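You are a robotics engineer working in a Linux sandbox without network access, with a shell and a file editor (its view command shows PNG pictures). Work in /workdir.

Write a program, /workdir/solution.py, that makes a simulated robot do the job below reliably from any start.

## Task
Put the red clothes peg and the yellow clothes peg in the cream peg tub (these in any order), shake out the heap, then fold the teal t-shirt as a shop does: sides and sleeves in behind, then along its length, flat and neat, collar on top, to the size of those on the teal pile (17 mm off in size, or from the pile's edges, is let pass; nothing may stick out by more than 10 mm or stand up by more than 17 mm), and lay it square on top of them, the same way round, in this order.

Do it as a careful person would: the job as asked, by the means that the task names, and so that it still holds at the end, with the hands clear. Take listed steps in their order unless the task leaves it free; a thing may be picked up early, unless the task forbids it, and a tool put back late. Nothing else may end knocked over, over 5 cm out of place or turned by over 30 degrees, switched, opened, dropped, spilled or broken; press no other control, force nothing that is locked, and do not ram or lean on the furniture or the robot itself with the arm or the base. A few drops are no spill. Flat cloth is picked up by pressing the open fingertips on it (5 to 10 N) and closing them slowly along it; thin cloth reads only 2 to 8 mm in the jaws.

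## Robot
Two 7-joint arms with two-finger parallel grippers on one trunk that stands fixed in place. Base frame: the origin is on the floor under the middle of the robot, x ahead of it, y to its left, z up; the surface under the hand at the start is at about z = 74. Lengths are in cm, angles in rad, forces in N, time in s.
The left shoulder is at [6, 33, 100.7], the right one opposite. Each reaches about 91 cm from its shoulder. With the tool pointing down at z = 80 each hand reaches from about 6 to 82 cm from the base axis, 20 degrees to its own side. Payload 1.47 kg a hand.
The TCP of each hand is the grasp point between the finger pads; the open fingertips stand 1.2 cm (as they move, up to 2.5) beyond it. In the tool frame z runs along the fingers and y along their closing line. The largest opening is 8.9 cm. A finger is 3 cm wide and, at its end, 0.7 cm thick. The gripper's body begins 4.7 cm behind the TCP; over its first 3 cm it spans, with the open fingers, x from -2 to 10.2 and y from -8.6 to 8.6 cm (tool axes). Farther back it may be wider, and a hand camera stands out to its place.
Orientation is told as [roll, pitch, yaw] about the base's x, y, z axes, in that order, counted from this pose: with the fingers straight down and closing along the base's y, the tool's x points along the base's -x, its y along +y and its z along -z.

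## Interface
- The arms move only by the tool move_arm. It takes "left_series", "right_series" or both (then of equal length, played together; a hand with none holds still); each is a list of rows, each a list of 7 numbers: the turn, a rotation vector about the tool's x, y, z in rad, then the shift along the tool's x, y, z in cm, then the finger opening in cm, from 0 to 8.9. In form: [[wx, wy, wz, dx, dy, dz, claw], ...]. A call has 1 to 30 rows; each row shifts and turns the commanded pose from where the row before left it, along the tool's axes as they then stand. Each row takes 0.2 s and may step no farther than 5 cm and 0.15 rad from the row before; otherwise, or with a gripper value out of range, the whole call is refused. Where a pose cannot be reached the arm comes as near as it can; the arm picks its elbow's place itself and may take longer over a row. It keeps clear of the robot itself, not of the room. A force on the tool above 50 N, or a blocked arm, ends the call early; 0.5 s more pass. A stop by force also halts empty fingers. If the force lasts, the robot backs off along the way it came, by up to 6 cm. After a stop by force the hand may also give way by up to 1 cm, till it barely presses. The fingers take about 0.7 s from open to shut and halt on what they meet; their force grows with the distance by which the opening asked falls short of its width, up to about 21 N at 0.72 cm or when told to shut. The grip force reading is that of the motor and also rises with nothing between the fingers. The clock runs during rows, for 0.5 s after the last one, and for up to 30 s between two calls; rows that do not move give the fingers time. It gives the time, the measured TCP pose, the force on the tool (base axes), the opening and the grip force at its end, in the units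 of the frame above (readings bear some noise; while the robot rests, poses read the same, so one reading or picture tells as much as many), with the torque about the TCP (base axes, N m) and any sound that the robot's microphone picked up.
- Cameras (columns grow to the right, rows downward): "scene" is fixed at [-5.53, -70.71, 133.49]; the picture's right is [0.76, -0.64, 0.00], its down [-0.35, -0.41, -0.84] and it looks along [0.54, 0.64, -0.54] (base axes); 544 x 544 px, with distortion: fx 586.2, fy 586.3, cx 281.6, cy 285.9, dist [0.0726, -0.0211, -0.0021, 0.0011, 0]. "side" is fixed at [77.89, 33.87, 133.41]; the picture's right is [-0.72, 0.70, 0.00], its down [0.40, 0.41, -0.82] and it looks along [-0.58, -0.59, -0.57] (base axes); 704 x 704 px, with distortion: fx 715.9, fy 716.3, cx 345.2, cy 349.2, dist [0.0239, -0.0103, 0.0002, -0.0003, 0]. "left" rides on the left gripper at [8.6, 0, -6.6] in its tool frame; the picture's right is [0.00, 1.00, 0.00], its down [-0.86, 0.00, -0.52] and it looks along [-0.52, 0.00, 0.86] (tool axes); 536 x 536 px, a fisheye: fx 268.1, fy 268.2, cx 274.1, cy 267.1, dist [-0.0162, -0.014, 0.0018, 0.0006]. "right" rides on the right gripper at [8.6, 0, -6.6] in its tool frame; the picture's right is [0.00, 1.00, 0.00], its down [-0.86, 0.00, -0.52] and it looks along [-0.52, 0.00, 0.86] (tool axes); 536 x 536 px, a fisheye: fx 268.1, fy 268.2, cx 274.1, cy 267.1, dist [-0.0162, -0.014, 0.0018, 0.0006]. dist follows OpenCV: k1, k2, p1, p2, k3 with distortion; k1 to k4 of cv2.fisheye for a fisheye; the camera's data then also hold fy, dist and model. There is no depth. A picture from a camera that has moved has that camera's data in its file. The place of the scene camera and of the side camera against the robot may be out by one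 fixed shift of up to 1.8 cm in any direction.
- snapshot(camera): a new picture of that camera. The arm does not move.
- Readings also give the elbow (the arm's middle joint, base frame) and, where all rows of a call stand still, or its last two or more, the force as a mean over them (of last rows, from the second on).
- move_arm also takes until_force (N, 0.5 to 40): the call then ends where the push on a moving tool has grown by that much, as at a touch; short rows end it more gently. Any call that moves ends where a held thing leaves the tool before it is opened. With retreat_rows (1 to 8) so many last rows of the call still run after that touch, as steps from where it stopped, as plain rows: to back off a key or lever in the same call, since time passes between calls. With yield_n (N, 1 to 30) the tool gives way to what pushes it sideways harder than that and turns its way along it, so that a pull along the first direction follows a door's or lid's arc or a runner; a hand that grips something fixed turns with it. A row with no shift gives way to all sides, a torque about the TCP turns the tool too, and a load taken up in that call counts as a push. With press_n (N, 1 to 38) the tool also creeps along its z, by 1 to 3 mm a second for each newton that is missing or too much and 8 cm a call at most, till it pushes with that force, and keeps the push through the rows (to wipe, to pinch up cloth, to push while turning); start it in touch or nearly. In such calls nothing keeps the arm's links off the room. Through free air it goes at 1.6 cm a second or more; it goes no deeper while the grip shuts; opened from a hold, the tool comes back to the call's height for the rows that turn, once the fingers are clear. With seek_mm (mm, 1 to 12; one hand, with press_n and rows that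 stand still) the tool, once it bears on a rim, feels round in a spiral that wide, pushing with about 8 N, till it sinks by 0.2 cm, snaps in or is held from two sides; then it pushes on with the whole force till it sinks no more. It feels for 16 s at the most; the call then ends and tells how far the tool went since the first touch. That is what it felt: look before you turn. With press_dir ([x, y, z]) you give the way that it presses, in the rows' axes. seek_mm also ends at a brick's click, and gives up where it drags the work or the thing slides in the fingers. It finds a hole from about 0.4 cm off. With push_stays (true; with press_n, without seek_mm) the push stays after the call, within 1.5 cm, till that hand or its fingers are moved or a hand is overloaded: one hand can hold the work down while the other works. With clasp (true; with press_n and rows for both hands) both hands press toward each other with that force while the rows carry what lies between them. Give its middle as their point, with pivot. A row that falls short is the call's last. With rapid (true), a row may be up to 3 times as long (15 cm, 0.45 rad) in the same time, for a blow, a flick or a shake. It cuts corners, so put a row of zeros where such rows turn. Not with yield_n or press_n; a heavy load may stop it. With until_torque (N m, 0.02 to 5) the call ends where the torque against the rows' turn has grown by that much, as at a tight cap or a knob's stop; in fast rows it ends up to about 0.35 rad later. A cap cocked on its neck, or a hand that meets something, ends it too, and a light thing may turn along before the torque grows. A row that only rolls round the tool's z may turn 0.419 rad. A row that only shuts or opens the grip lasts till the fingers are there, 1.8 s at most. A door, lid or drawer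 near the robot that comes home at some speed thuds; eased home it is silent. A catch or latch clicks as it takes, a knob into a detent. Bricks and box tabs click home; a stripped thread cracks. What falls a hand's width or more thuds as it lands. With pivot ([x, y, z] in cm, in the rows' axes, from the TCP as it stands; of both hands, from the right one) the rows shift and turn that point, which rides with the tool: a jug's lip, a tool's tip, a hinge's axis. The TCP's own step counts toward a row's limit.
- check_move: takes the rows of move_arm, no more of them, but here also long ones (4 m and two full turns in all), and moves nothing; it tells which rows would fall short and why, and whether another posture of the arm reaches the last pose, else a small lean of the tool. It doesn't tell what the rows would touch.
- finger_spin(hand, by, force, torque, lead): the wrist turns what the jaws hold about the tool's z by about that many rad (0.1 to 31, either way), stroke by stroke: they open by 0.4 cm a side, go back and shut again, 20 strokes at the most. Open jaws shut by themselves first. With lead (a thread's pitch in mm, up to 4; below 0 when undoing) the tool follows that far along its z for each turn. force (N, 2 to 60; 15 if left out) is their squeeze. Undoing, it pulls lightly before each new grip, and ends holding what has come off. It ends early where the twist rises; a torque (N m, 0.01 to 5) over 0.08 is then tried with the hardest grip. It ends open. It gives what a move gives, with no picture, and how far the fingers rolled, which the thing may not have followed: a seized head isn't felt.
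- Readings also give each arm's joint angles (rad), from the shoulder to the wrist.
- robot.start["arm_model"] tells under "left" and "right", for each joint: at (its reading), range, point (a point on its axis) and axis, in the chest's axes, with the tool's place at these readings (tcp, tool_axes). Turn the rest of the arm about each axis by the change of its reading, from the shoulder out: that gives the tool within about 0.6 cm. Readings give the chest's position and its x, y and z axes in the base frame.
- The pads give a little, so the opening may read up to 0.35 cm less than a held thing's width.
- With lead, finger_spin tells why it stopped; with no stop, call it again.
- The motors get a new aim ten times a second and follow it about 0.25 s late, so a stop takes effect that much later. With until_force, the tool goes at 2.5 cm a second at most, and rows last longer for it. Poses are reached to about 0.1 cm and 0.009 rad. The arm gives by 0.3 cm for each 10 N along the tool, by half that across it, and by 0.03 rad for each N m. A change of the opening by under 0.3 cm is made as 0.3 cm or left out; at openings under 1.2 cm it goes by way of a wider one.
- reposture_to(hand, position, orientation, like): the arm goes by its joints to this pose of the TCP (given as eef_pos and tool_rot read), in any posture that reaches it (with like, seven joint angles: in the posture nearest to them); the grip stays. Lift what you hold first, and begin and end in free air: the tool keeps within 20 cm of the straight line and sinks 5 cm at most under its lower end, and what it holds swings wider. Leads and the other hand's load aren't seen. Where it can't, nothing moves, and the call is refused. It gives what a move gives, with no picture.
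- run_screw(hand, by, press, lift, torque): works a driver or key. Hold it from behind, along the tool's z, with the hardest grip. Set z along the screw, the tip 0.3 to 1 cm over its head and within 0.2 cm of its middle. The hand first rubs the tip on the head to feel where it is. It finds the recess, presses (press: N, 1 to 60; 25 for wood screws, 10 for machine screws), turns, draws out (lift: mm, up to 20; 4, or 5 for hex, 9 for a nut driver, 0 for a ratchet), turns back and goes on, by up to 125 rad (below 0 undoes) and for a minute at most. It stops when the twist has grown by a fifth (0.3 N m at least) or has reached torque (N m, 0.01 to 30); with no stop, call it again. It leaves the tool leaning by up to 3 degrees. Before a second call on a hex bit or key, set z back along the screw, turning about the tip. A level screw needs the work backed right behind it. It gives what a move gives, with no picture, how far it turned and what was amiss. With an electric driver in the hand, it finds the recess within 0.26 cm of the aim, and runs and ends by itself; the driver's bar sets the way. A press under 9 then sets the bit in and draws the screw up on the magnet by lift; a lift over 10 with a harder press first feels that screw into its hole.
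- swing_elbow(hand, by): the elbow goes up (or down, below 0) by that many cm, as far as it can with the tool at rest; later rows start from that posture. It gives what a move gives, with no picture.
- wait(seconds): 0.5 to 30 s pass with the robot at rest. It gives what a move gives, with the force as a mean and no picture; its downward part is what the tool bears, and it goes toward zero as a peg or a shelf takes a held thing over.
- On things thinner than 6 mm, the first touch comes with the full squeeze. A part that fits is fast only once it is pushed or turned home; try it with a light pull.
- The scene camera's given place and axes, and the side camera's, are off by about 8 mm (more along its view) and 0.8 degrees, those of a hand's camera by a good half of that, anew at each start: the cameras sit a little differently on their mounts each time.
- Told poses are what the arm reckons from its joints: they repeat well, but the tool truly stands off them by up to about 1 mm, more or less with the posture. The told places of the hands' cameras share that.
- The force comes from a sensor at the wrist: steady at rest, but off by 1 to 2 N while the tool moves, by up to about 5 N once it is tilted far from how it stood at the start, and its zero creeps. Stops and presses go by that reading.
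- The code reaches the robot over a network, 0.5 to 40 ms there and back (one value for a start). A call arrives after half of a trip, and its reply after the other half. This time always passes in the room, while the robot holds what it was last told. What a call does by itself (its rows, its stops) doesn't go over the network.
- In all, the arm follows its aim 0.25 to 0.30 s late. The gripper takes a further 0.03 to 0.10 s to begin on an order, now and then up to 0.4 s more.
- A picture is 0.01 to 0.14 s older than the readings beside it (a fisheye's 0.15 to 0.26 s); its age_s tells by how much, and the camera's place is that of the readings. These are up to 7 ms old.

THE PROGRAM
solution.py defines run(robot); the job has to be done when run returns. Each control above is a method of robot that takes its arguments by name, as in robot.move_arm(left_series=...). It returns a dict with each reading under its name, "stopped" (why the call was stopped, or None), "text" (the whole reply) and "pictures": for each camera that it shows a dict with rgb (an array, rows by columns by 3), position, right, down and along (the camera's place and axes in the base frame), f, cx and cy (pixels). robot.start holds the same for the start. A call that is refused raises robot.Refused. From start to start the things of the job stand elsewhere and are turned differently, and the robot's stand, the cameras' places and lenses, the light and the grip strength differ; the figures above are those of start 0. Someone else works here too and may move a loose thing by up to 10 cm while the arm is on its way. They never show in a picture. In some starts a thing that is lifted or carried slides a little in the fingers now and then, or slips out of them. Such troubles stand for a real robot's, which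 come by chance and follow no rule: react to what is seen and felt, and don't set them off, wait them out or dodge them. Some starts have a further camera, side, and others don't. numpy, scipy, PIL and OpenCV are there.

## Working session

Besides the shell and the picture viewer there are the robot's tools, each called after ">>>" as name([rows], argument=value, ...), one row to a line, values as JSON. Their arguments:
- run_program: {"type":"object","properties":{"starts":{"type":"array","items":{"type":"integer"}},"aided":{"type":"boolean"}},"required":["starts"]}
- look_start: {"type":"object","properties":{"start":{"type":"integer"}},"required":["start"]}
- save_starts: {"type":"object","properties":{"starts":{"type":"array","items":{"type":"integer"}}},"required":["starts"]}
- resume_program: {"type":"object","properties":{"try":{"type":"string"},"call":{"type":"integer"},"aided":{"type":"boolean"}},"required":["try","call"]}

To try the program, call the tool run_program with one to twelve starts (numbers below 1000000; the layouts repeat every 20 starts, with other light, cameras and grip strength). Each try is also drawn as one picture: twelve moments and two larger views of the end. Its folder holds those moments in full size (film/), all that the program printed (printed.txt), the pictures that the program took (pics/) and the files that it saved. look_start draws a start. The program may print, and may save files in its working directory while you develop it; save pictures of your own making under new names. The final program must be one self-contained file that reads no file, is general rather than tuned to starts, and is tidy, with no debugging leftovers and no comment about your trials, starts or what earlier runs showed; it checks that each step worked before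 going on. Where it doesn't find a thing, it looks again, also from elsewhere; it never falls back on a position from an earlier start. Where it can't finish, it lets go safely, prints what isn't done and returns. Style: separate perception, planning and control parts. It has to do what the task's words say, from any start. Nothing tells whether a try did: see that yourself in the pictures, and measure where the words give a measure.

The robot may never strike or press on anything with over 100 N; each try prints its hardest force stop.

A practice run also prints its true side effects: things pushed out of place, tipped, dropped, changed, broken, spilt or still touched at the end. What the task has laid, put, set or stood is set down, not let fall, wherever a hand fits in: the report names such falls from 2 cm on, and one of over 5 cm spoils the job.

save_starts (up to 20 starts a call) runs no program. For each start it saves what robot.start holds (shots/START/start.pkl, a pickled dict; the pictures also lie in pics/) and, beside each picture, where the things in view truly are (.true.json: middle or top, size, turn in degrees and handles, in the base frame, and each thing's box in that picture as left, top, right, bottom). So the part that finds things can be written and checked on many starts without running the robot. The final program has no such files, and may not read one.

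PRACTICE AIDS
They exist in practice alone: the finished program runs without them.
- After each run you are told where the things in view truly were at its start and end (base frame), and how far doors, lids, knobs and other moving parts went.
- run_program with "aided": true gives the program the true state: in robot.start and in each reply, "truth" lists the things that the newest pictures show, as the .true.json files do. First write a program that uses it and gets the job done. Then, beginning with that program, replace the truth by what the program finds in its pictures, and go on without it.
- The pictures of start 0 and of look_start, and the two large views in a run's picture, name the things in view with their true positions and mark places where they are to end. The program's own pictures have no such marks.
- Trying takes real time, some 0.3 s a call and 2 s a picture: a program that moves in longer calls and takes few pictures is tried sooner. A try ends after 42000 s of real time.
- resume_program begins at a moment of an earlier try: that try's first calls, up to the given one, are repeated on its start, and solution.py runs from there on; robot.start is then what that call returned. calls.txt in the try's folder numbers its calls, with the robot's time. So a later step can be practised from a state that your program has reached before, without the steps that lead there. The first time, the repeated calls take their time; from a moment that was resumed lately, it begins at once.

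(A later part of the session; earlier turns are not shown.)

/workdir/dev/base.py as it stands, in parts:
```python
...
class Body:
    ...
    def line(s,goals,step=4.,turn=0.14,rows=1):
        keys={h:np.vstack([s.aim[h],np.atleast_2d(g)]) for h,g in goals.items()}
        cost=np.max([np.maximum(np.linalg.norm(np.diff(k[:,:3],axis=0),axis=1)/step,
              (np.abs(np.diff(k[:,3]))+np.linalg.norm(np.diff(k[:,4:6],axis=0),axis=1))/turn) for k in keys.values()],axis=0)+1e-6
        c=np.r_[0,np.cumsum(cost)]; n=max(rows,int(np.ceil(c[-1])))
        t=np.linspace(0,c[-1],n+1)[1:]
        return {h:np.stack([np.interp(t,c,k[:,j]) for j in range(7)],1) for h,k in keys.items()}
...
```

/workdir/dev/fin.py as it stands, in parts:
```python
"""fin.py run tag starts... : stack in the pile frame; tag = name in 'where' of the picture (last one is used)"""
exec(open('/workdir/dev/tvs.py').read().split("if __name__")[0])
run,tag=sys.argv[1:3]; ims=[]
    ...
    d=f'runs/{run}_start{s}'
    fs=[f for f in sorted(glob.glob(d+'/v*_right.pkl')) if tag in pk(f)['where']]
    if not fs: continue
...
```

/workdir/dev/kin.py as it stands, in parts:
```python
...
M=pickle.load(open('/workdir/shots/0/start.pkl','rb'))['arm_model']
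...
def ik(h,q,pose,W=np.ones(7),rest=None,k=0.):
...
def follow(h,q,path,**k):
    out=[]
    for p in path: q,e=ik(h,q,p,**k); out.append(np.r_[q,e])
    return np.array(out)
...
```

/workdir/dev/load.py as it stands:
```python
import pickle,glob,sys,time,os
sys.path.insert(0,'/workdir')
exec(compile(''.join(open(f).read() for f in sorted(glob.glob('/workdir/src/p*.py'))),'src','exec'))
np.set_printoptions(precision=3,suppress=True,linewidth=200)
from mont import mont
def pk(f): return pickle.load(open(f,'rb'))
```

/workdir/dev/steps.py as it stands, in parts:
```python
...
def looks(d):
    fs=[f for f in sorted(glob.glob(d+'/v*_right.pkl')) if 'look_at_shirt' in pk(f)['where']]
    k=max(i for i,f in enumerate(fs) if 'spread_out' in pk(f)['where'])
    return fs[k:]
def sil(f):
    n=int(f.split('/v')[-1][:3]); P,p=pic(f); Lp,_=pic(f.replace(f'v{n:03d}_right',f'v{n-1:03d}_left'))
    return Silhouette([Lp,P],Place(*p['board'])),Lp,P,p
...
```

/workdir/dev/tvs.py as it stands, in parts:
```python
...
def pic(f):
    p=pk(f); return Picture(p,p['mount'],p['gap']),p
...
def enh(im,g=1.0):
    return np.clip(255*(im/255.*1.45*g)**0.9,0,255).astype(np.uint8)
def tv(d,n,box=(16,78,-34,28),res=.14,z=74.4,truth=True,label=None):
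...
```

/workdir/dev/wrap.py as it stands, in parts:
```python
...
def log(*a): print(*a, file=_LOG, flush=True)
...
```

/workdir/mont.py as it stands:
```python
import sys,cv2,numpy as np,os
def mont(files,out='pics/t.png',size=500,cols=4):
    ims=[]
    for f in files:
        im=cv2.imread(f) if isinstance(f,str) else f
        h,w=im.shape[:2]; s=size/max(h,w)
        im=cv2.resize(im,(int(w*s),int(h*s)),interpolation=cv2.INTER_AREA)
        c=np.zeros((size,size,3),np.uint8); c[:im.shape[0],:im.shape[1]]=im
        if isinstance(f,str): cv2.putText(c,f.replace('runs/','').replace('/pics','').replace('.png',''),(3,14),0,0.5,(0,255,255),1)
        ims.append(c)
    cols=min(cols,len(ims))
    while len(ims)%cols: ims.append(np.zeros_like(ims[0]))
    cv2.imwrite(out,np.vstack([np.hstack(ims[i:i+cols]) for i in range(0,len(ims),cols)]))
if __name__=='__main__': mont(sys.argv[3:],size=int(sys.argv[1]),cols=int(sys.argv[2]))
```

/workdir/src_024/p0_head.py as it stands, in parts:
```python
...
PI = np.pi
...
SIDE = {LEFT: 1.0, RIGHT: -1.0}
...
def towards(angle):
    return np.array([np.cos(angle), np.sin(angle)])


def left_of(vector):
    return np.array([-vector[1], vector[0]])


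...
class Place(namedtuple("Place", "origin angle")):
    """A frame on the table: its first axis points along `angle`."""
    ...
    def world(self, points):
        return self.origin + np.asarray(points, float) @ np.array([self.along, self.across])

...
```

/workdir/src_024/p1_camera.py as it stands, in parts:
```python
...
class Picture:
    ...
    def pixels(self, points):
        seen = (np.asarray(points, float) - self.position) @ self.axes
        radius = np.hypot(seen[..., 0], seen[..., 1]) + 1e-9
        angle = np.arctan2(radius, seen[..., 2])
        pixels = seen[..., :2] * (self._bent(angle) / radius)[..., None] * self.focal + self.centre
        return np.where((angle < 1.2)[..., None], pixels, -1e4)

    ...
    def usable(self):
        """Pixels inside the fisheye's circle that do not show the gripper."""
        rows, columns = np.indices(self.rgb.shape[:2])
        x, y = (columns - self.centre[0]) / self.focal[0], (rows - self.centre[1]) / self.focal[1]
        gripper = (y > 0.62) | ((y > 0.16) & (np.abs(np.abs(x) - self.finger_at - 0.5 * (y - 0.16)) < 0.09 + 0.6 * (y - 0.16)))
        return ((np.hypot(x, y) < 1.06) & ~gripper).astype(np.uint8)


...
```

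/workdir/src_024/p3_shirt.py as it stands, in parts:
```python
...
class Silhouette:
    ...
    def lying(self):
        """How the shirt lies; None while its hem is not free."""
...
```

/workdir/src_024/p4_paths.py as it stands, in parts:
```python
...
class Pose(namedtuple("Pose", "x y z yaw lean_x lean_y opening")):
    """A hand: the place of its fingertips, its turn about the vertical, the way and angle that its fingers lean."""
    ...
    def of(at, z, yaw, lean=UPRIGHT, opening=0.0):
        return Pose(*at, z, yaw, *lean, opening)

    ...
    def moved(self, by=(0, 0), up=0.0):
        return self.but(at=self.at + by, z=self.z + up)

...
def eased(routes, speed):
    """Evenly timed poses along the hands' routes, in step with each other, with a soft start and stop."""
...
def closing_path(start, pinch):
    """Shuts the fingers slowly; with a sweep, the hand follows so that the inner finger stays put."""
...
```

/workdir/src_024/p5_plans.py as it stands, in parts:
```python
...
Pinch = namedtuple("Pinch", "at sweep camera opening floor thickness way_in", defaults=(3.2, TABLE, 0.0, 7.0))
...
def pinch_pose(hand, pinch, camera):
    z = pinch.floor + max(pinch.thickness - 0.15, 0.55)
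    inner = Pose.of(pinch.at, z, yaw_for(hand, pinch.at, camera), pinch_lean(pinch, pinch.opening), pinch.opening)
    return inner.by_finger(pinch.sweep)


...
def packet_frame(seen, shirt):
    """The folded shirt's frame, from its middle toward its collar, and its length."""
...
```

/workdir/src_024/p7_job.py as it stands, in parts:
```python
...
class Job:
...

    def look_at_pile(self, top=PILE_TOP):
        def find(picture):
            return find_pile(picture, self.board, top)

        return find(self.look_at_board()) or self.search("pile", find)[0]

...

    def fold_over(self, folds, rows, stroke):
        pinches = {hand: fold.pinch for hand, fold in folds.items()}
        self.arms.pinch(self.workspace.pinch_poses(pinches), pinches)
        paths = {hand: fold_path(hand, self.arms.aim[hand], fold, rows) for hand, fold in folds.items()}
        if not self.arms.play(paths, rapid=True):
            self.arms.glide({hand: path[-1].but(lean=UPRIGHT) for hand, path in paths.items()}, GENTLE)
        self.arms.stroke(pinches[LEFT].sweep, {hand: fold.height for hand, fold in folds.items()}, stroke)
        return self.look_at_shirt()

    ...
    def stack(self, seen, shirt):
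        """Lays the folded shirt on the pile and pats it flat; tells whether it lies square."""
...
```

```bash
cd /workdir; cat dev/kin.py; cat dev/kin2.py | head -60; cat dev/tvs.py | head -40
```

```text
import pickle,numpy as np
exec(open('/workdir/solution.py').read().split('# ======================= dev')[0])
np.set_printoptions(precision=2,suppress=True,linewidth=200)
M=pickle.load(open('/workdir/shots/0/start.pkl','rb'))['arm_model']
def fk(h,q):
    m=M[h]; P=np.array(m['point'],float); A=np.array(m['axis'],float); t=np.array(m['tcp'],float); X=np.array(m['tool_axes'],float).T
    for i in range(7):
        R=Rotation.from_rotvec(unit(A[i])*(q[i]-m['at'][i])).as_matrix()
        P[i+1:]=(P[i+1:]-P[i])@R.T+P[i]; A[i+1:]=A[i+1:]@R.T; t=R@(t-P[i])+P[i]; X=R@X
    o=np.array([0,0,100.7]); return t+o,X,P+o,A
def ik(h,q,pose,W=np.ones(7),rest=None,k=0.):
    q=np.array(q,float); rg=np.array(M[h]['range'])
    for it in range(30):
        t,X,P,A=fk(h,q); e=np.r_[(pose.tcp-t)/100,Rotation.from_matrix(pose.axes@X.T).as_rotvec()]
        if np.abs(e).max()<3e-4: break
        J=np.vstack([np.cross(A,(t-P)/100).T,A.T])*W
        Jp=J.T@np.linalg.inv(J@J.T+1e-4*np.eye(6)); d=Jp@e
        if rest is not None and it<1: d+=k*(np.eye(7)-Jp@J)@((rest-q)/W)
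        q=np.clip(q+W*d*min(1,.3/np.abs(d).max()),rg[:,0],rg[:,1])
    return q,np.abs(e).max()
def follow(h,q,path,**k):
    out=[]
    for p in path: q,e=ik(h,q,p,**k); out.append(np.r_[q,e])
    return np.array(out)
if __name__=='__main__':
    for h,q in (('left',[2.6,0.9,-1.5,2.4,3.1,0.8,-2.1]),('left',[1.7,-1.2,-1.4,2.7,1.2,0.4,-2.5]),('left',[1.6,-0.4,-0.8,2.9,0.6,0.2,-3.0]),('right',[1.5,-1.0,-1.4,2.7,1.1,0.6,-2.4])):
        t,X,P,A=fk(h,q); print(h,t,'f',X[:,2],'elbow',P[3],'W',P[4],'j7',P[6])
    h='left'
    p=Pinch(np.array([29.5,-2+SIDE[h]*6.3]),np.array([0,-SIDE[h]]),np.array([-1.,0]),4.8,81,1.1)
    s=pinch_pose(h,p,p.camera); c=closing_path(s,p)
    L=tuple((a, max(z, 85 + k), t, b) for k, (a, z, t, b) in enumerate(LIFTING))
    o=follow(h,[1.0,-0.3,-0.3,2.8,0.2,0.5,-2.5],[s]+c); print(o)
    o=follow(h,[1.6,-0.4,-0.8,2.9,0.6,0.2,-3.0],eased({h:[c[-1]]+packet_route(Place(np.array([29.5,-2]),0),13,L)[h]},11)[h]); print(o[::3],o[-1])
exec(open('/workdir/dev/kin.py').read().split("if __name__")[0])
def run(h,x0,far,lean,rel,verbose=False):
    at=np.array([x0,-3+SIDE[h]*6.3]); az=azimuth(h,at)
    look=Pose.of((45,-3+SIDE[h]*13),109.5,PI); q=ik(h,[.45,-.1,0,1.72,0,1.52,.47],look)[0]
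    p=Pinch(at,np.array([0,-SIDE[h]]),np.array([1. if far else -1.,0]),4.8,74,1.1)
    s=pinch_pose(h,p,p.camera); c=closing_path(s,p)
    o=follow(h,q,eased({h:[look,s.moved(-2*p.sweep,8),s]},34)[h]+c); print(h,x0,lean,'pinch',o[-8],o[-1]); cur=c[-1]
    L=[(-a if far else a,z,min(l,lean),PI-r if far else r,k) for a,z,l,r,k in LIFTING]; S=[(a,z,min(l,lean),r,k) for a,z,l,r,k in STACKING]
    for lane,steps in ((Place(np.array([x0,-3]),0),L),(Place(rel,0),S[:1]),(Place(rel,0),S[1:])):
        r=packet_route(lane,13,steps)[h]; path=eased({h:[cur]+r},11)[h]; cur=path[-1]
        o=follow(h,o[-1,:7],path); print('   ',o[-1], fk(h,o[-1,:7])[2][3],'min j6',o[:,5].min().round(2),'err',o[:,7].max().round(3),all(in_reach(h,x) for x in r))
for h in HANDS:
  for x0,far in ((39.5,0),(63,1)):
    for lean in (1.15,.9):
        run(h,x0,far,lean,np.array([49,-40.]))
"""tvs.py size cols run/start:n ...  top views (n = number of the right snap; left is n-1)"""
exec(open('/workdir/dev/load.py').read())
def pic(f):
    p=pk(f); return Picture(p,p['mount'],p['gap']),p
def top(P,z,box,res):
    x0,x1,y0,y1=box
    x,y=np.meshgrid(np.arange(x1,x0,-res),np.arange(y1,y0,-res),indexing='ij')
    px=P.pixels(np.stack([x,y,np.full_like(x,z)],-1)).astype(np.float32)
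    return cv2.remap(P.rgb,px,None,cv2.INTER_CUBIC)[...,::-1].copy(), cv2.remap(P.usable(),px,None,cv2.INTER_NEAREST)>0, y
def enh(im,g=1.0):
    return np.clip(255*(im/255.*1.45*g)**0.9,0,255).astype(np.uint8)
def tv(d,n,box=(16,78,-34,28),res=.14,z=74.4,truth=True,label=None):
    R,p=pic(f'{d}/v{n:03d}_right.pkl'); im,ok,y=top(R,z,box,res)
    f=f'{d}/v{n-1:03d}_left.pkl'
    if os.path.exists(f):
        Lp,_=pic(f); a,oka,_=top(Lp,z,box,res); use=(y>(Lp.position[1]+R.position[1])/2)&oka|~ok
        g=np.median(im[ok&oka],0)/np.median(a[ok&oka],0); im[use]=np.clip(a*g,0,255)[use]
    im=enh(im,130/np.median(im[ok].max(-1)))
    for t in (p.get('truth') or []) if truth else []:
        if t['name']=='teal t-shirt' and 'own_corners' in t:
            for q,c in zip(t['own_corners']+[t['neck']],[(0,0,255),(0,0,255),(255,0,255),(255,0,255),(255,255,255)]):
                cv2.circle(im,(int((box[3]-q[1])/res),int((box[1]-q[0])/res)),4,c,1)
    cv2.putText(im,label or f"{d.split('/')[-1].replace('start','')}:{n}",(3,18),0,0.65,(0,0,0),2)
    return im
if __name__=='__main__':
    ims=[]
    for a in sys.argv[3:]:
        r,s,ns=a.split(':')
        ims+=[tv(f'runs/{r}_start{s}',int(n)) for n in ns.split(',')]
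    mont(ims,size=int(sys.argv[1]),cols=int(sys.argv[2]))
```

```bash
cd /workdir; cat > dev/edge.py <<'E'
exec(open('/workdir/dev/steps.py').read().split("if __name__=='__main__':\n    run")[0])
ims=[]
for s in '112 110 100 111 117 104 109 113'.split():
    d=f'runs/024_start{s}'; fs=looks(d); n=int(fs[2].split('/v')[-1][:3])
    im=tv(d,n,box=(14,44,-20,12),res=.08,z=74.0)
    for x in (20,24): cv2.line(im,(0,int((44-x)/.08)),(30,int((44-x)/.08)),(0,0,255),1)
    ims.append(im)
mont(ims,size=380,cols=4)
E
python dev/edge.py
```

```text
(no output)
```

View /workdir/pics/t.png

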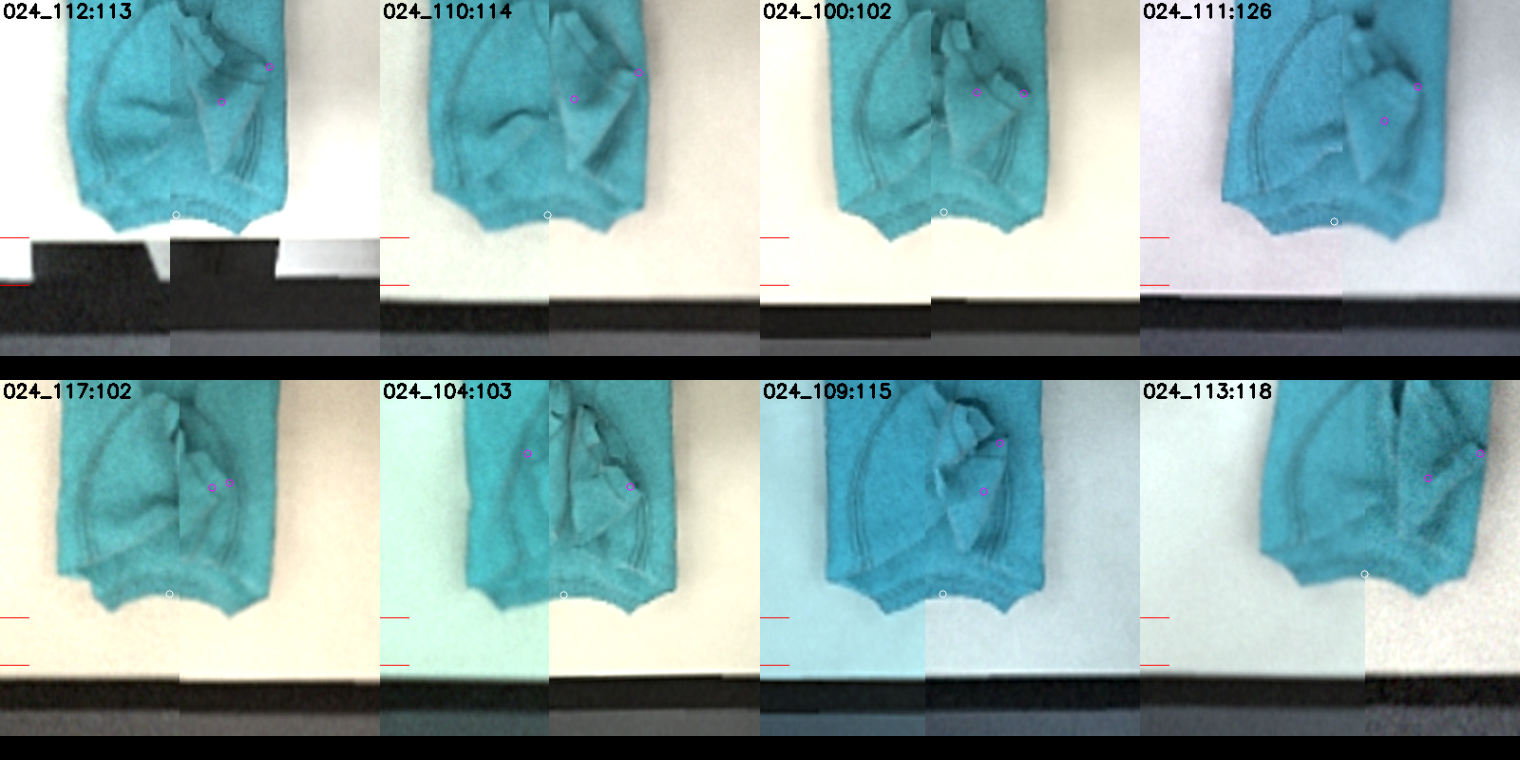

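```bash
cd /workdir; cat > dev/close.py <<'E'
import sys,glob,cv2,numpy as np
sys.path.insert(0,'/workdir')
from mont import mont
run,s=sys.argv[1:3]; d=f'runs/{run}_start{s}'; ims=[]
def rd(f,crop=None):
    im=cv2.imread(f); im=np.clip(255*(im/255*1.5)**.85,0,255).astype(np.uint8)
    return im if crop is None else im[crop[0]:crop[1],crop[2]:crop[3]]
for pat,crop in (('o*_side_carry_packet.jpg',(50,350,50,350)),('o*_scene_carry_packet.jpg',(50,350,50,350)),('h*_left.jpg',(110,480,90,460)),('h*_right.jpg',(110,480,90,460))):
    fs=sorted(glob.glob(f'{d}/{pat}'))[:5]
    if fs: ims+=[rd(f,crop) for f in fs]+[np.zeros((9,9,3),np.uint8)]*(5-len(fs))
mont(ims,size=330,cols=5)
E
python dev/close.py 024 113
```

```text
(no output)
```

View /workdir/pics/t.png

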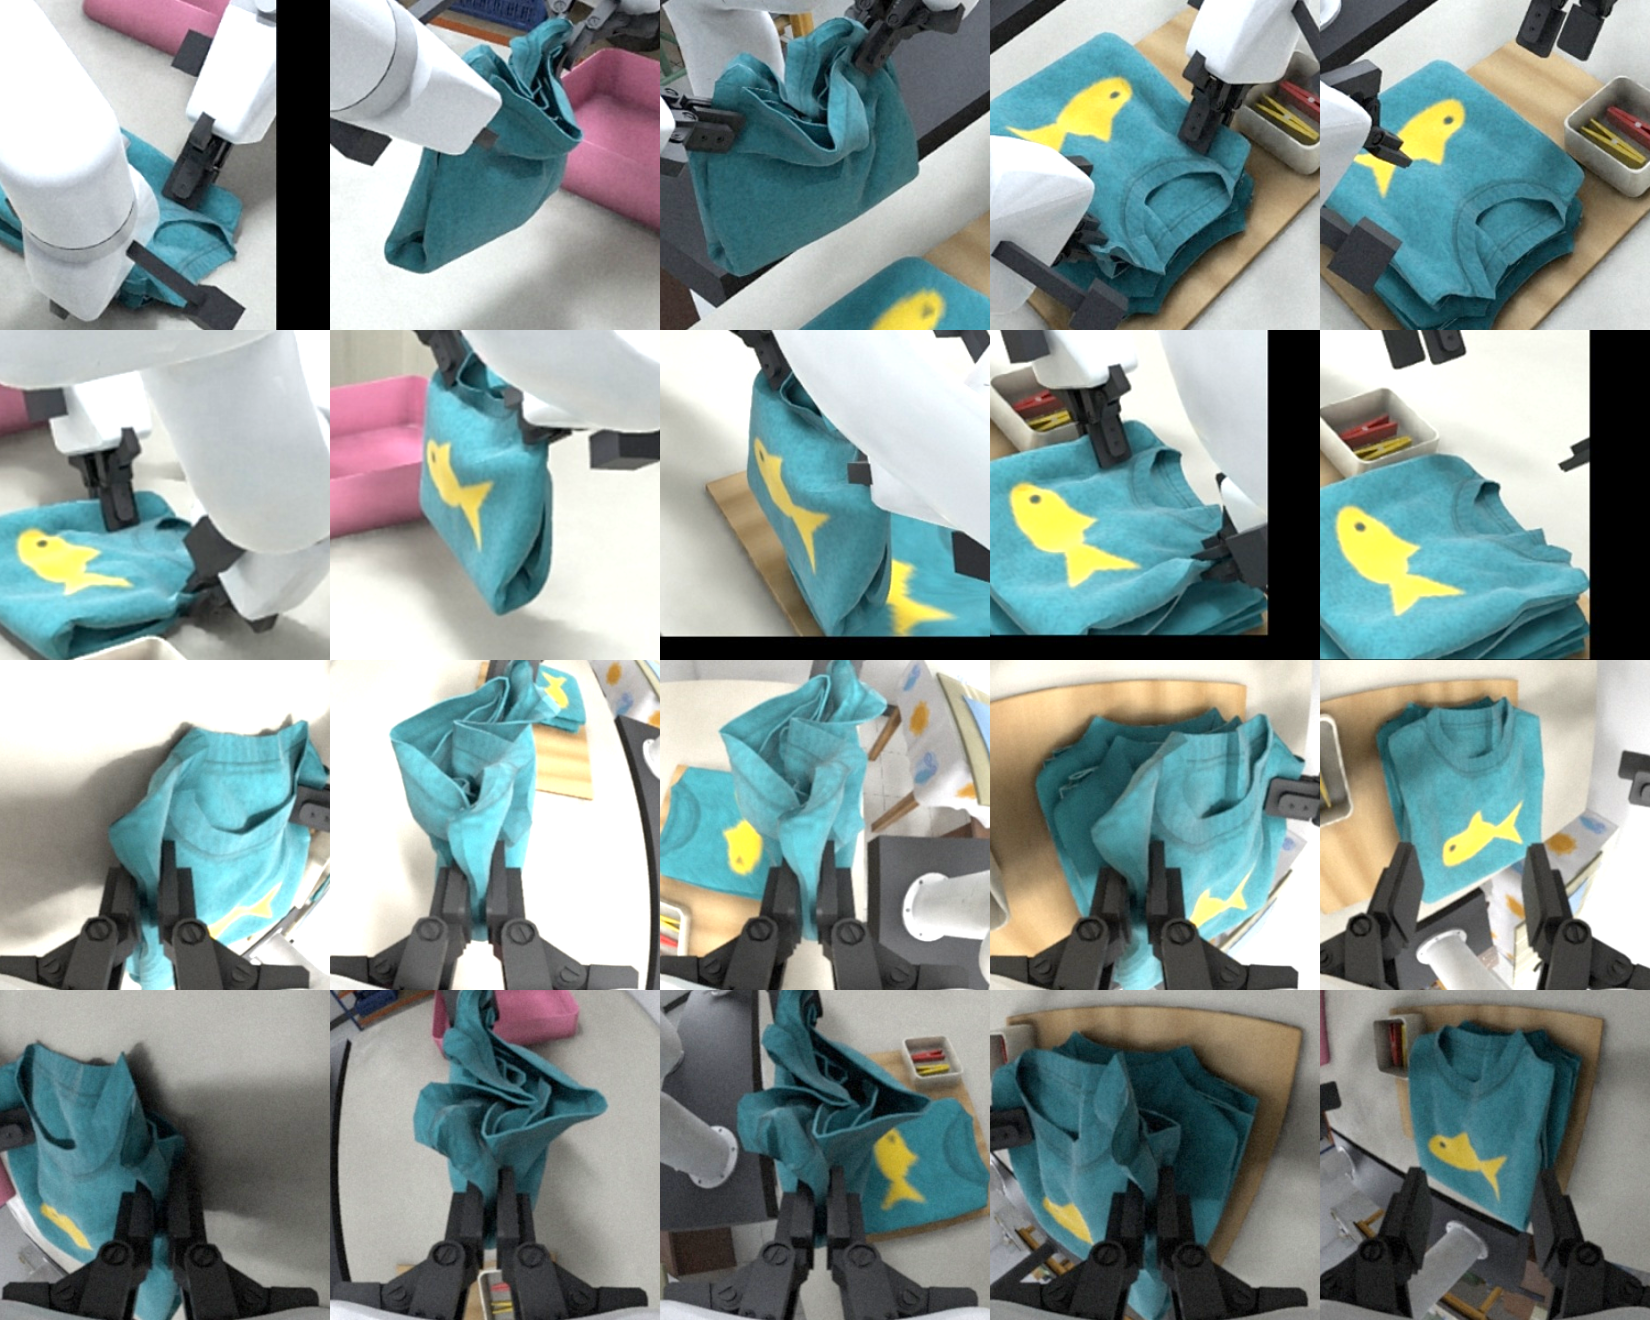

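```bash
cd /workdir; for s in 112 111 117 104 110 109 113 100 101 108 105 102; do echo -n "$s $(grep VAR runs/024_start$s/log.txt | cut -c5-) "; grep "snap right" runs/024_start$s/log.txt | grep top_z | sed -E "s/^#([0-9]+) snap right ([a-z_]+)[^{]*.*'top_z': ([0-9.]+).*/\2:\3/" | sed 's/spread_out/sp/; s/fold_over/f/; s/carry_packet/CP/; s/look_at_pile/lp/' | tr '\n' ' '; echo; done
cat > dev/pre.py <<'E'
"""pre.py run starts: packet on the table before the transfer"""
exec(open('/workdir/dev/steps.py').read().split("if __name__=='__main__':\n    run")[0])
run=sys.argv[1]; ims=[]
for s in sys.argv[2:]:
    d=f'runs/{run}_start{s}'; fs=looks(d); fr=sil(fs[0])[0].lying().place; S,Lp,P,p=sil(fs[3]); pf,l=packet_frame(S,fr)
    u,v=np.meshgrid(np.arange(15,-15,-.06),np.arange(15,-15,-.06),indexing='ij'); w=pf.world(np.stack([u,v],-1))
    im=cv2.remap(P.rgb,P.pixels(np.dstack([w,np.full_like(u,75.5)])).astype(np.float32),None,cv2.INTER_CUBIC)[...,::-1].copy()
    im=enh(im,130/np.median(P.rgb[P.usable()>0].max(-1))); q=lambda x,y:(int((15-y)/.06),int((15-x)/.06))
    cv2.rectangle(im,q(11.45,9.45),q(-11.45,-9.45),(0,0,255),1); cv2.putText(im,f'{run}_{s} {l:.1f}',(3,22),0,.8,(0,0,0),2); ims.append(im)
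mont(ims,size=400,cols=4)
E
python dev/pre.py 024 111 117 104 110 109 113 100
```

```text
112 B0 sp:83.8 sp:77.0 turn_round:79.2 sp:77.3 f:77.6 f:77.9 f:77.9 
111 B1 sp:83.8 sp:76.9 turn_round:78.6 sp:77.3 sp:77.0 f:77.0 f:77.5 f:77.9 lp:77.9 lp:77.9 trace_pile:77.9 trace_pile:77.9 stack:77.9 
117 B2 sp:83.8 sp:77.8 sp:76.6 f:77.0 f:78.1 f:77.8 lp:77.8 
104 B3 sp:83.8 sp:76.6 sp:77.1 f:77.0 f:77.3 f:78.3 lp:78.3 lp:78.3 trace_pile:78.3 trace_pile:78.3 stack:78.3 CP:83.3 trace_pile:83.3 trace_pile:83.3 put_board_back:83.3 
110 B0 sp:83.8 sp:77.1 turn_round:78.4 sp:77.1 f:77.1 f:77.6 f:79.7 lp:79.7 lp:79.7 trace_pile:79.7 trace_pile:79.7 stack:79.7 CP:85.3 trace_pile:85.3 trace_pile:85.3 
109 B1 sp:83.8 sp:77.1 turn_round:78.9 sp:76.5 f:76.8 f:78.7 f:77.8 lp:77.8 lp:77.8 trace_pile:77.8 trace_pile:77.8 stack:77.8 
113 B2 sp:83.8 sp:76.9 turn_round:78.4 sp:76.8 f:76.8 f:77.6 f:78.4 lp:78.4 lp:78.4 trace_pile:78.4 trace_pile:78.4 stack:78.4 CP:83.2 trace_pile:83.2 trace_pile:83.2 
100 B3 sp:83.8 sp:77.0 sp:77.2 f:77.5 f:77.5 f:78.6 lp:78.6 lp:78.6 trace_pile:78.6 trace_pile:78.6 stack:78.6 CP:83.4 trace_pile:83.4 trace_pile:83.4 put_board_back:83.4 
101 A0 sp:83.8 sp:78.1 sp:76.7 f:77.5 f:77.5 f:78.0 fold:78.1 lp:78.1 lp:78.1 trace_pile:78.1 trace_pile:78.1 stack:78.1 CP:82.9 trace_pile:82.9 trace_pile:82.9 put_board_back:82.9 
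108 A1 sp:83.8 sp:77.1 turn_round:79.1 sp:77.4 f:77.4 f:78.1 f:77.9 fold:78.4 lp:78.4 lp:78.4 trace_pile:78.4 trace_pile:78.4 stack:78.4 
105 A0 sp:83.8 sp:77.2 sp:77.2 f:77.2 f:77.8 f:77.9 fold:78.4 lp:78.4 lp:78.4 trace_pile:78.4 trace_pile:78.4 stack:78.4 CP:83.8 trace_pile:83.8 trace_pile:83.8 
102 A1 sp:83.8 sp:77.2 sp:76.5 f:77.3 f:78.8 f:78.2 fold:78.5 lp:78.5 lp:78.5 trace_pile:78.5 trace_pile:78.5 stack:78.5 CP:83.7 trace_pile:83.7 trace_pile:83.7 
```

View /workdir/pics/t.png

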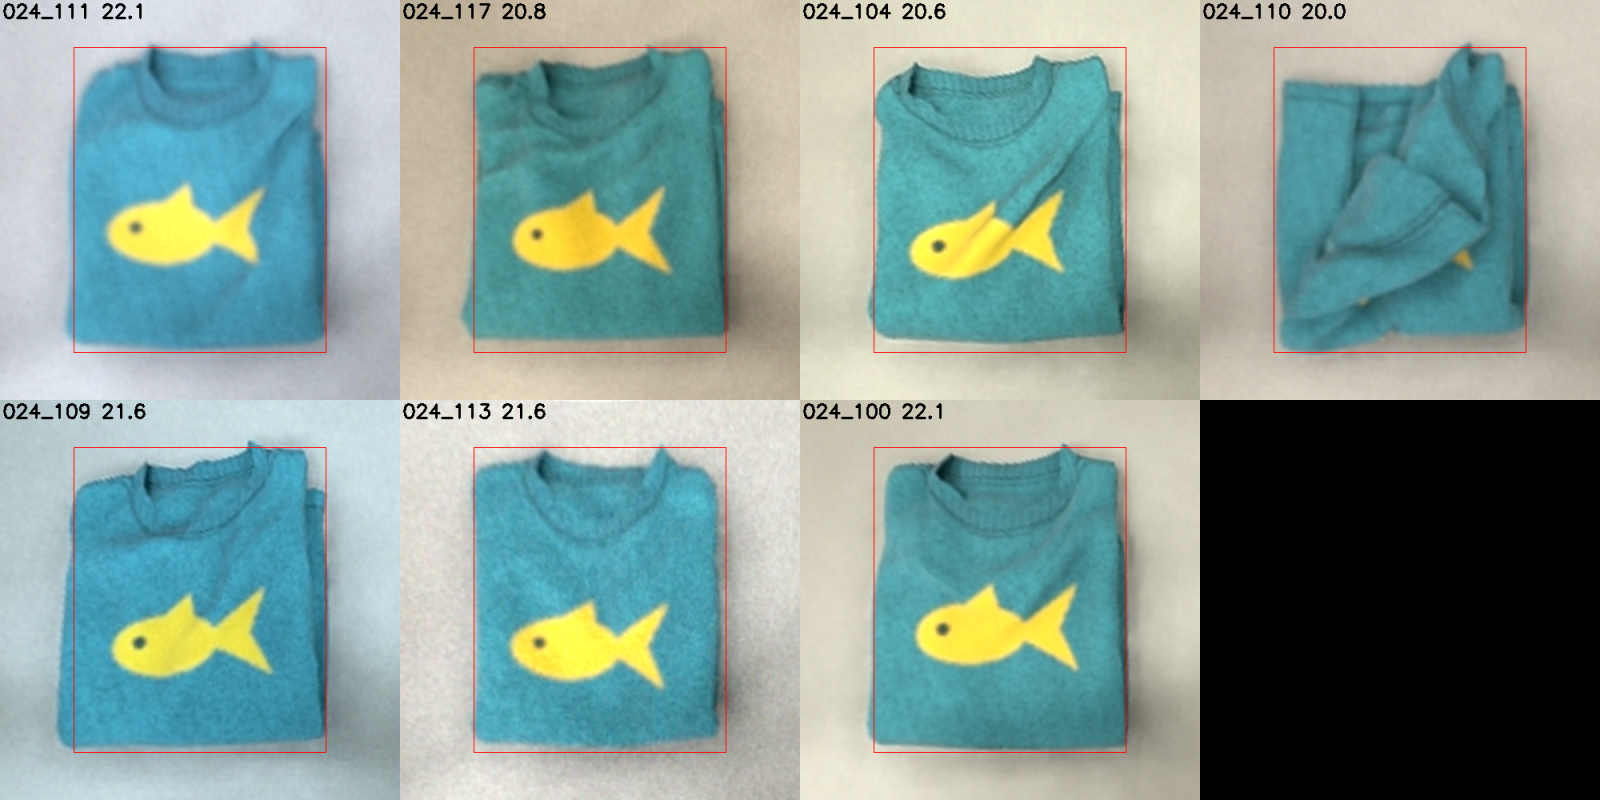

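```bash
cd /workdir; cat > dev/hmap.py <<'E'
"""hmap.py run starts: stereo height map of the stack"""
exec(open('/workdir/dev/tvs.py').read().split("if __name__")[0])
run=sys.argv[1]; ims=[]; ims2=[]
for s in sys.argv[2:]:
    d=f'runs/{run}_start{s}'; fs=sorted(glob.glob(d+'/v*_right.pkl')); k=max(i for i,f in enumerate(fs) if 'trace_pile' in pk(f)['where'])
    Ps=[pic(f)[0] for f in fs[k-2:k+1]]; p=pk(fs[k]); c,a=pk(sorted(glob.glob(d+'/p*.pk'))[-1])['pile'][0]; fr=Place(c,a); res=.08
    u,v=np.meshgrid(np.arange(14,-14,-res),np.arange(14,-14,-res),indexing='ij'); w=fr.world(np.stack([u,v],-1)); zs=np.arange(78.5,85.5,.1); C=[]
    G=[np.log(cv2.GaussianBlur(P.rgb.astype(np.float32).mean(-1),(0,0),.9)+8) for P in Ps]
    for z in zs:
        I=[cv2.remap(g,P.pixels(np.dstack([w,np.full_like(u,z)])).astype(np.float32),None,cv2.INTER_LINEAR) for P,g in zip(Ps,G)]
        I=[i-cv2.GaussianBlur(i,(0,0),9) for i in I]; B=lambda x:cv2.GaussianBlur(x,(0,0),8)
        C.append(sum(B(I[i]*I[j])/np.sqrt(B(I[i]**2)*B(I[j]**2)+1e-9) for i,j in ((0,1),(0,2),(1,2)))/3)
    C=np.array(C); H=zs[C.argmax(0)]; q=C.max(0); inside=(abs(u)<10)&(abs(v)<8.3)
    im=cv2.applyColorMap(np.clip((H-79.5)/4.5*255,0,255).astype(np.uint8),cv2.COLORMAP_JET); im[q<.35]=0
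    t=[t for t in p.get('truth') or [] if t['name']=='teal t-shirt']
    print(s,'median',np.median(H[inside&(q>.35)]).round(1),'p95',np.percentile(H[inside&(q>.5)],95).round(1),'truth top',t and t[0]['top_z'])
    for uu in (8,5,2,-1,-4,-7,-9): print('   ',uu,[float(np.median(H[(abs(u-uu)<1)&(abs(v-vv)<1)]).round(1)) for vv in (7.5,5,2.5,0,-2.5,-5,-7.5)])
    cv2.putText(im,s,(3,22),0,.8,(255,255,255),2); ims.append(im)
    P=Ps[0]; ims2.append(enh(cv2.remap(P.rgb,P.pixels(np.dstack([w,np.full_like(u,81.8)])).astype(np.float32),None,cv2.INTER_CUBIC)[...,::-1].copy(),130/np.median(P.rgb[P.usable()>0].max(-1))))
mont(ims+ims2,size=350,cols=len(ims))
E
python dev/hmap.py 024 113 104 100 101
```

```text
113 median 81.3 p95 82.1 truth top 83.2
    8 [81.3, 79.1, 80.0, 80.3, 80.5, 80.4, 80.5]
    5 [81.5, 80.9, 81.8, 80.7, 81.4, 81.0, 83.2]
    2 [81.8, 81.4, 81.2, 80.9, 81.8, 81.9, 84.5]
    -1 [82.0, 81.4, 81.1, 80.8, 81.6, 81.7, 84.9]
    -4 [81.7, 81.2, 81.2, 81.0, 81.5, 81.5, 80.7]
    -7 [82.2, 81.8, 81.2, 80.9, 81.5, 82.4, 80.8]
    -9 [81.2, 81.1, 80.5, 81.2, 82.5, 83.1, 80.8]
104 median 81.9 p95 83.0 truth top 83.3
    8 [81.5, 81.5, 80.7, 80.4, 80.7, 80.7, 81.6]
    5 [82.2, 81.9, 80.8, 81.0, 81.0, 81.5, 80.8]
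    2 [82.5, 82.4, 82.3, 81.8, 82.3, 82.3, 81.1]
    -1 [83.3, 82.8, 82.5, 81.9, 81.9, 82.2, 80.8]
    -4 [83.6, 82.8, 82.8, 82.8, 81.7, 81.9, 80.7]
    -7 [82.9, 82.7, 82.6, 82.4, 81.6, 81.7, 80.4]
    -9 [81.2, 80.9, 81.9, 81.6, 81.5, 81.5, 81.9]
100 median 82.1 p95 83.3 truth top 83.4
    8 [78.7, 81.7, 81.3, 81.2, 80.5, 81.2, 80.9]
    5 [82.3, 82.1, 82.2, 82.2, 83.1, 82.1, 80.8]
    2 [82.4, 82.7, 83.5, 82.8, 82.8, 82.3, 81.3]
    -1 [82.5, 83.2, 83.4, 82.6, 82.3, 82.0, 81.9]
    -4 [82.7, 82.9, 83.0, 81.8, 82.1, 81.8, 81.3]
    -7 [82.1, 82.4, 82.3, 81.6, 81.8, 82.1, 82.3]
    -9 [80.9, 81.3, 81.8, 81.5, 80.6, 82.1, 82.1]
101 median 82.2 p95 83.1 truth top 82.9
    8 [81.0, 81.4, 81.2, 81.7, 81.9, 81.9, 81.4]
    5 [80.9, 82.4, 81.6, 82.7, 82.8, 82.4, 82.0]
    2 [82.5, 82.9, 82.5, 83.0, 83.1, 81.8, 81.4]
    -1 [82.5, 82.9, 82.3, 83.1, 81.7, 81.4, 81.3]
    -4 [82.9, 82.9, 82.7, 82.4, 81.7, 81.9, 85.2]
    -7 [82.4, 82.8, 82.0, 81.7, 82.3, 82.3, 80.5]
    -9 [81.0, 81.9, 82.1, 82.0, 82.3, 82.3, 82.3]
```

View /workdir/pics/t.png

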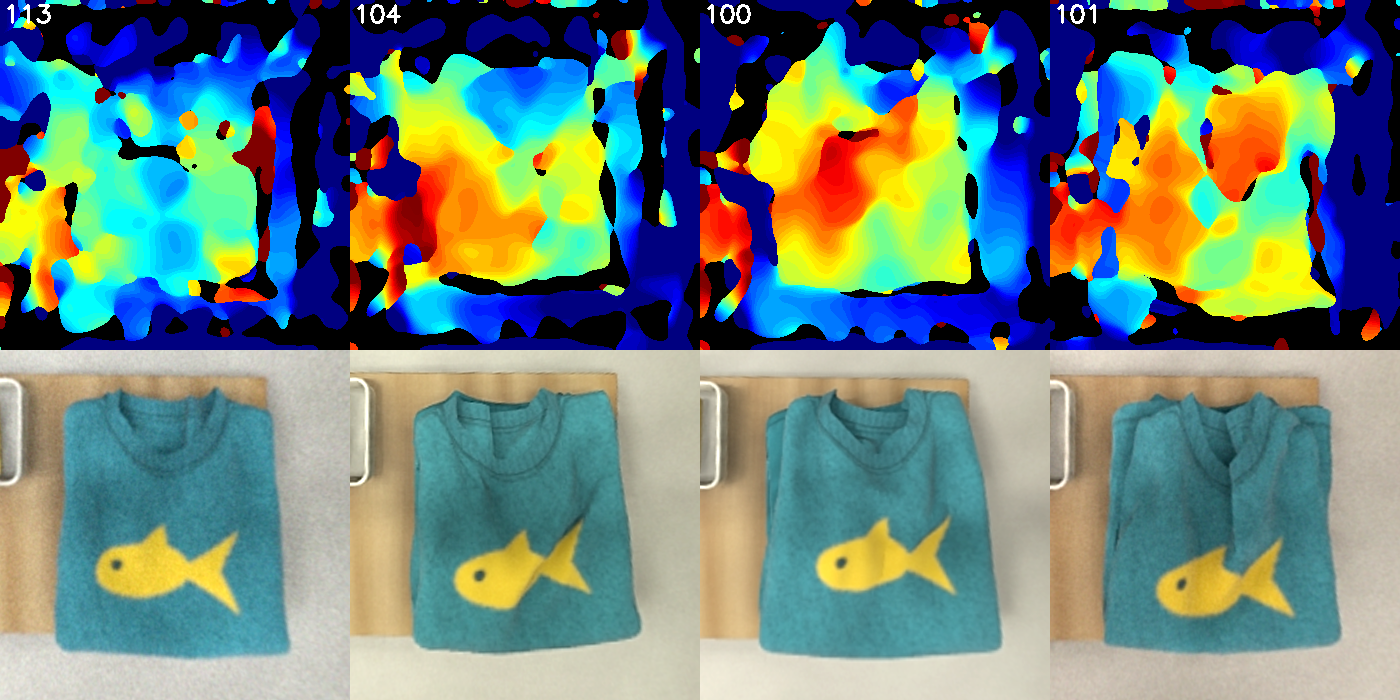

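```bash
cd /workdir; cat > dev/kin3.py <<'E'
exec(open('/workdir/dev/kin.py').read().split("if __name__")[0])
print(M['left']['range'])
for h,y in (('left',4),('right',-10),('left',0),('right',-14)):
  for x0 in (28.5,):
    for psi,th in ((0,.55),(0,.3),(0,0),(.15,.55),(.25,.55),(.35,.55)):
        sd=SIDE[h]; look=Pose.of((45,-3+sd*13),109.5,PI); q=ik(h,[.45,-.1,0,1.72,0,1.52,.47],look)[0]
        p=Pinch(np.array([x0,y]),towards(-sd*psi),sd*left_of(towards(-sd*psi)),4.8,74,th)
        s=pinch_pose(h,p,p.camera); c=closing_path(s,p)
        o=follow(h,q,eased({h:[look,s.moved(7*p.sweep,8),s.moved(up=3),s]},34)[h]+c); print(h,y,psi,th,o[-8],o[-1])
E
python dev/kin3.py
```

```text
[[-3.05433, 3.05433], [-2.02458, 2.05949], [-3.05433, 3.05433], [-0.05236, 3.15905], [-3.05433, 3.05433], [-1.65806, 3.10669], [-3.05433, 3.05433]]
left 4 0 0.55 [ 0.5   0.04  0.47  2.72 -0.3   0.35  2.82  0.  ] [ 1.17  0.05 -0.23  2.71 -0.74  0.3   3.05  0.16]
left 4 0 0.3 [ 0.54  0.04  0.43  2.7  -0.17  0.38  2.69  0.  ] [ 0.54  0.06  0.38  2.69 -0.42  0.34  2.88  0.  ]
left 4 0 0 [ 0.57  0.05  0.39  2.67 -0.05  0.42  2.57  0.  ] [ 0.54  0.09  0.36  2.63 -0.07  0.44  2.54  0.  ]
left 4 0.15 0.55 [ 0.51  0.03  0.45  2.74 -0.27  0.32  2.63  0.  ] [ 0.75  0.04  0.15  2.73 -0.83  0.25  3.05  0.06]
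left 4 0.25 0.55 [ 0.52  0.02  0.44  2.75 -0.24  0.31  2.5   0.  ] [ 0.52  0.04  0.35  2.74 -0.87  0.22  3.03  0.  ]
left 4 0.35 0.55 [ 0.52  0.01  0.43  2.77 -0.21  0.29  2.37  0.  ] [ 0.51  0.04  0.34  2.76 -0.88  0.18  2.93  0.  ]
right -10 0 0.55 [ 0.33 -0.12  0.59  2.89 -0.04  0.29  2.52  0.  ] [ 0.01 -0.13  0.82  2.9  -0.61  0.18  3.    0.  ]
right -10 0 0.3 [ 0.39 -0.11  0.51  2.87  0.04  0.34  2.44  0.  ] [ 0.28 -0.09  0.56  2.87 -0.23  0.26  2.63  0.  ]
right -10 0 0 [ 0.43 -0.1   0.45  2.84  0.11  0.4   2.35  0.  ] [ 0.39 -0.05  0.42  2.78  0.05  0.4   2.34  0.  ]
right -10 0.15 0.55 [ 0.36 -0.13  0.54  2.91 -0.    0.27  2.33  0.  ] [-0.02 -0.14  0.84  2.93 -0.56  0.11  2.79  0.  ]
right -10 0.25 0.55 [ 0.39 -0.14  0.51  2.92  0.03  0.26  2.19  0.  ] [-0.03 -0.15  0.84  2.95 -0.49  0.07  2.62  0.  ]
right -10 0.35 0.55 [ 0.41 -0.14  0.48  2.93  0.06  0.25  2.06  0.  ] [-0.01 -0.15  0.82  2.97 -0.4   0.03  2.43  0.  ]
left 0 0 0.55 [ 0.62  0.14  0.41  2.59 -0.36  0.4   2.92  0.  ] [ 1.71  0.16 -0.67  2.62 -0.46  0.3   3.05  0.01]
left 0 0 0.3 [ 0.63  0.14  0.38  2.58 -0.24  0.42  2.8   0.  ] [ 0.67  0.15  0.31  2.57 -0.45  0.39  2.96  0.  ]
left 0 0 0 [ 0.65  0.14  0.36  2.55 -0.11  0.46  2.68  0.  ] [ 0.62  0.17  0.34  2.51 -0.13  0.47  2.64  0.  ]
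left 0 0.15 0.55 [ 0.62  0.12  0.39  2.62 -0.34  0.37  2.75  0.  ] [ 1.16  0.12 -0.17  2.62 -0.69  0.28  3.05  0.02]
left 0 0.25 0.55 [ 0.62  0.11  0.38  2.63 -0.32  0.35  2.62  0.  ] [ 0.78  0.12  0.18  2.63 -0.81  0.27  3.05  0.  ]
left 0 0.35 0.55 [ 0.62  0.1   0.37  2.64 -0.3   0.34  2.5   0.  ] [ 0.73  0.12  0.21  2.64 -0.83  0.23  2.95  0.  ]
right -14 0 0.55 [ 0.35 -0.22  0.52  3.    0.13  0.28  2.32  0.  ] [ 0.04 -0.25  0.82  3.04 -0.18  0.1   2.6   0.  ]
right -14 0 0.3 [ 0.38 -0.21  0.46  2.97  0.16  0.33  2.26  0.  ] [ 0.26 -0.19  0.55  2.97 -0.02  0.23  2.39  0.  ]
right -14 0 0 [ 0.41 -0.19  0.4   2.93  0.19  0.39  2.19  0.  ] [ 0.36 -0.13  0.38  2.88  0.13  0.39  2.19  0.  ]
right -14 0.15 0.55 [ 0.39 -0.23  0.47  3.01  0.15  0.26  2.13  0.  ] [ 0.09 -0.24  0.76  3.06 -0.1   0.05  2.37  0.  ]
right -14 0.25 0.55 [ 0.41 -0.23  0.43  3.02  0.17  0.25  2.    0.  ] [ 0.14 -0.23  0.7   3.08 -0.04  0.02  2.2   0.  ]
right -14 0.35 0.55 [ 0.44 -0.24  0.4   3.03  0.18  0.25  1.87  0.  ] [ 0.22 -0.22  0.62  3.09  0.04 -0.01  2.02  0.  ]
```

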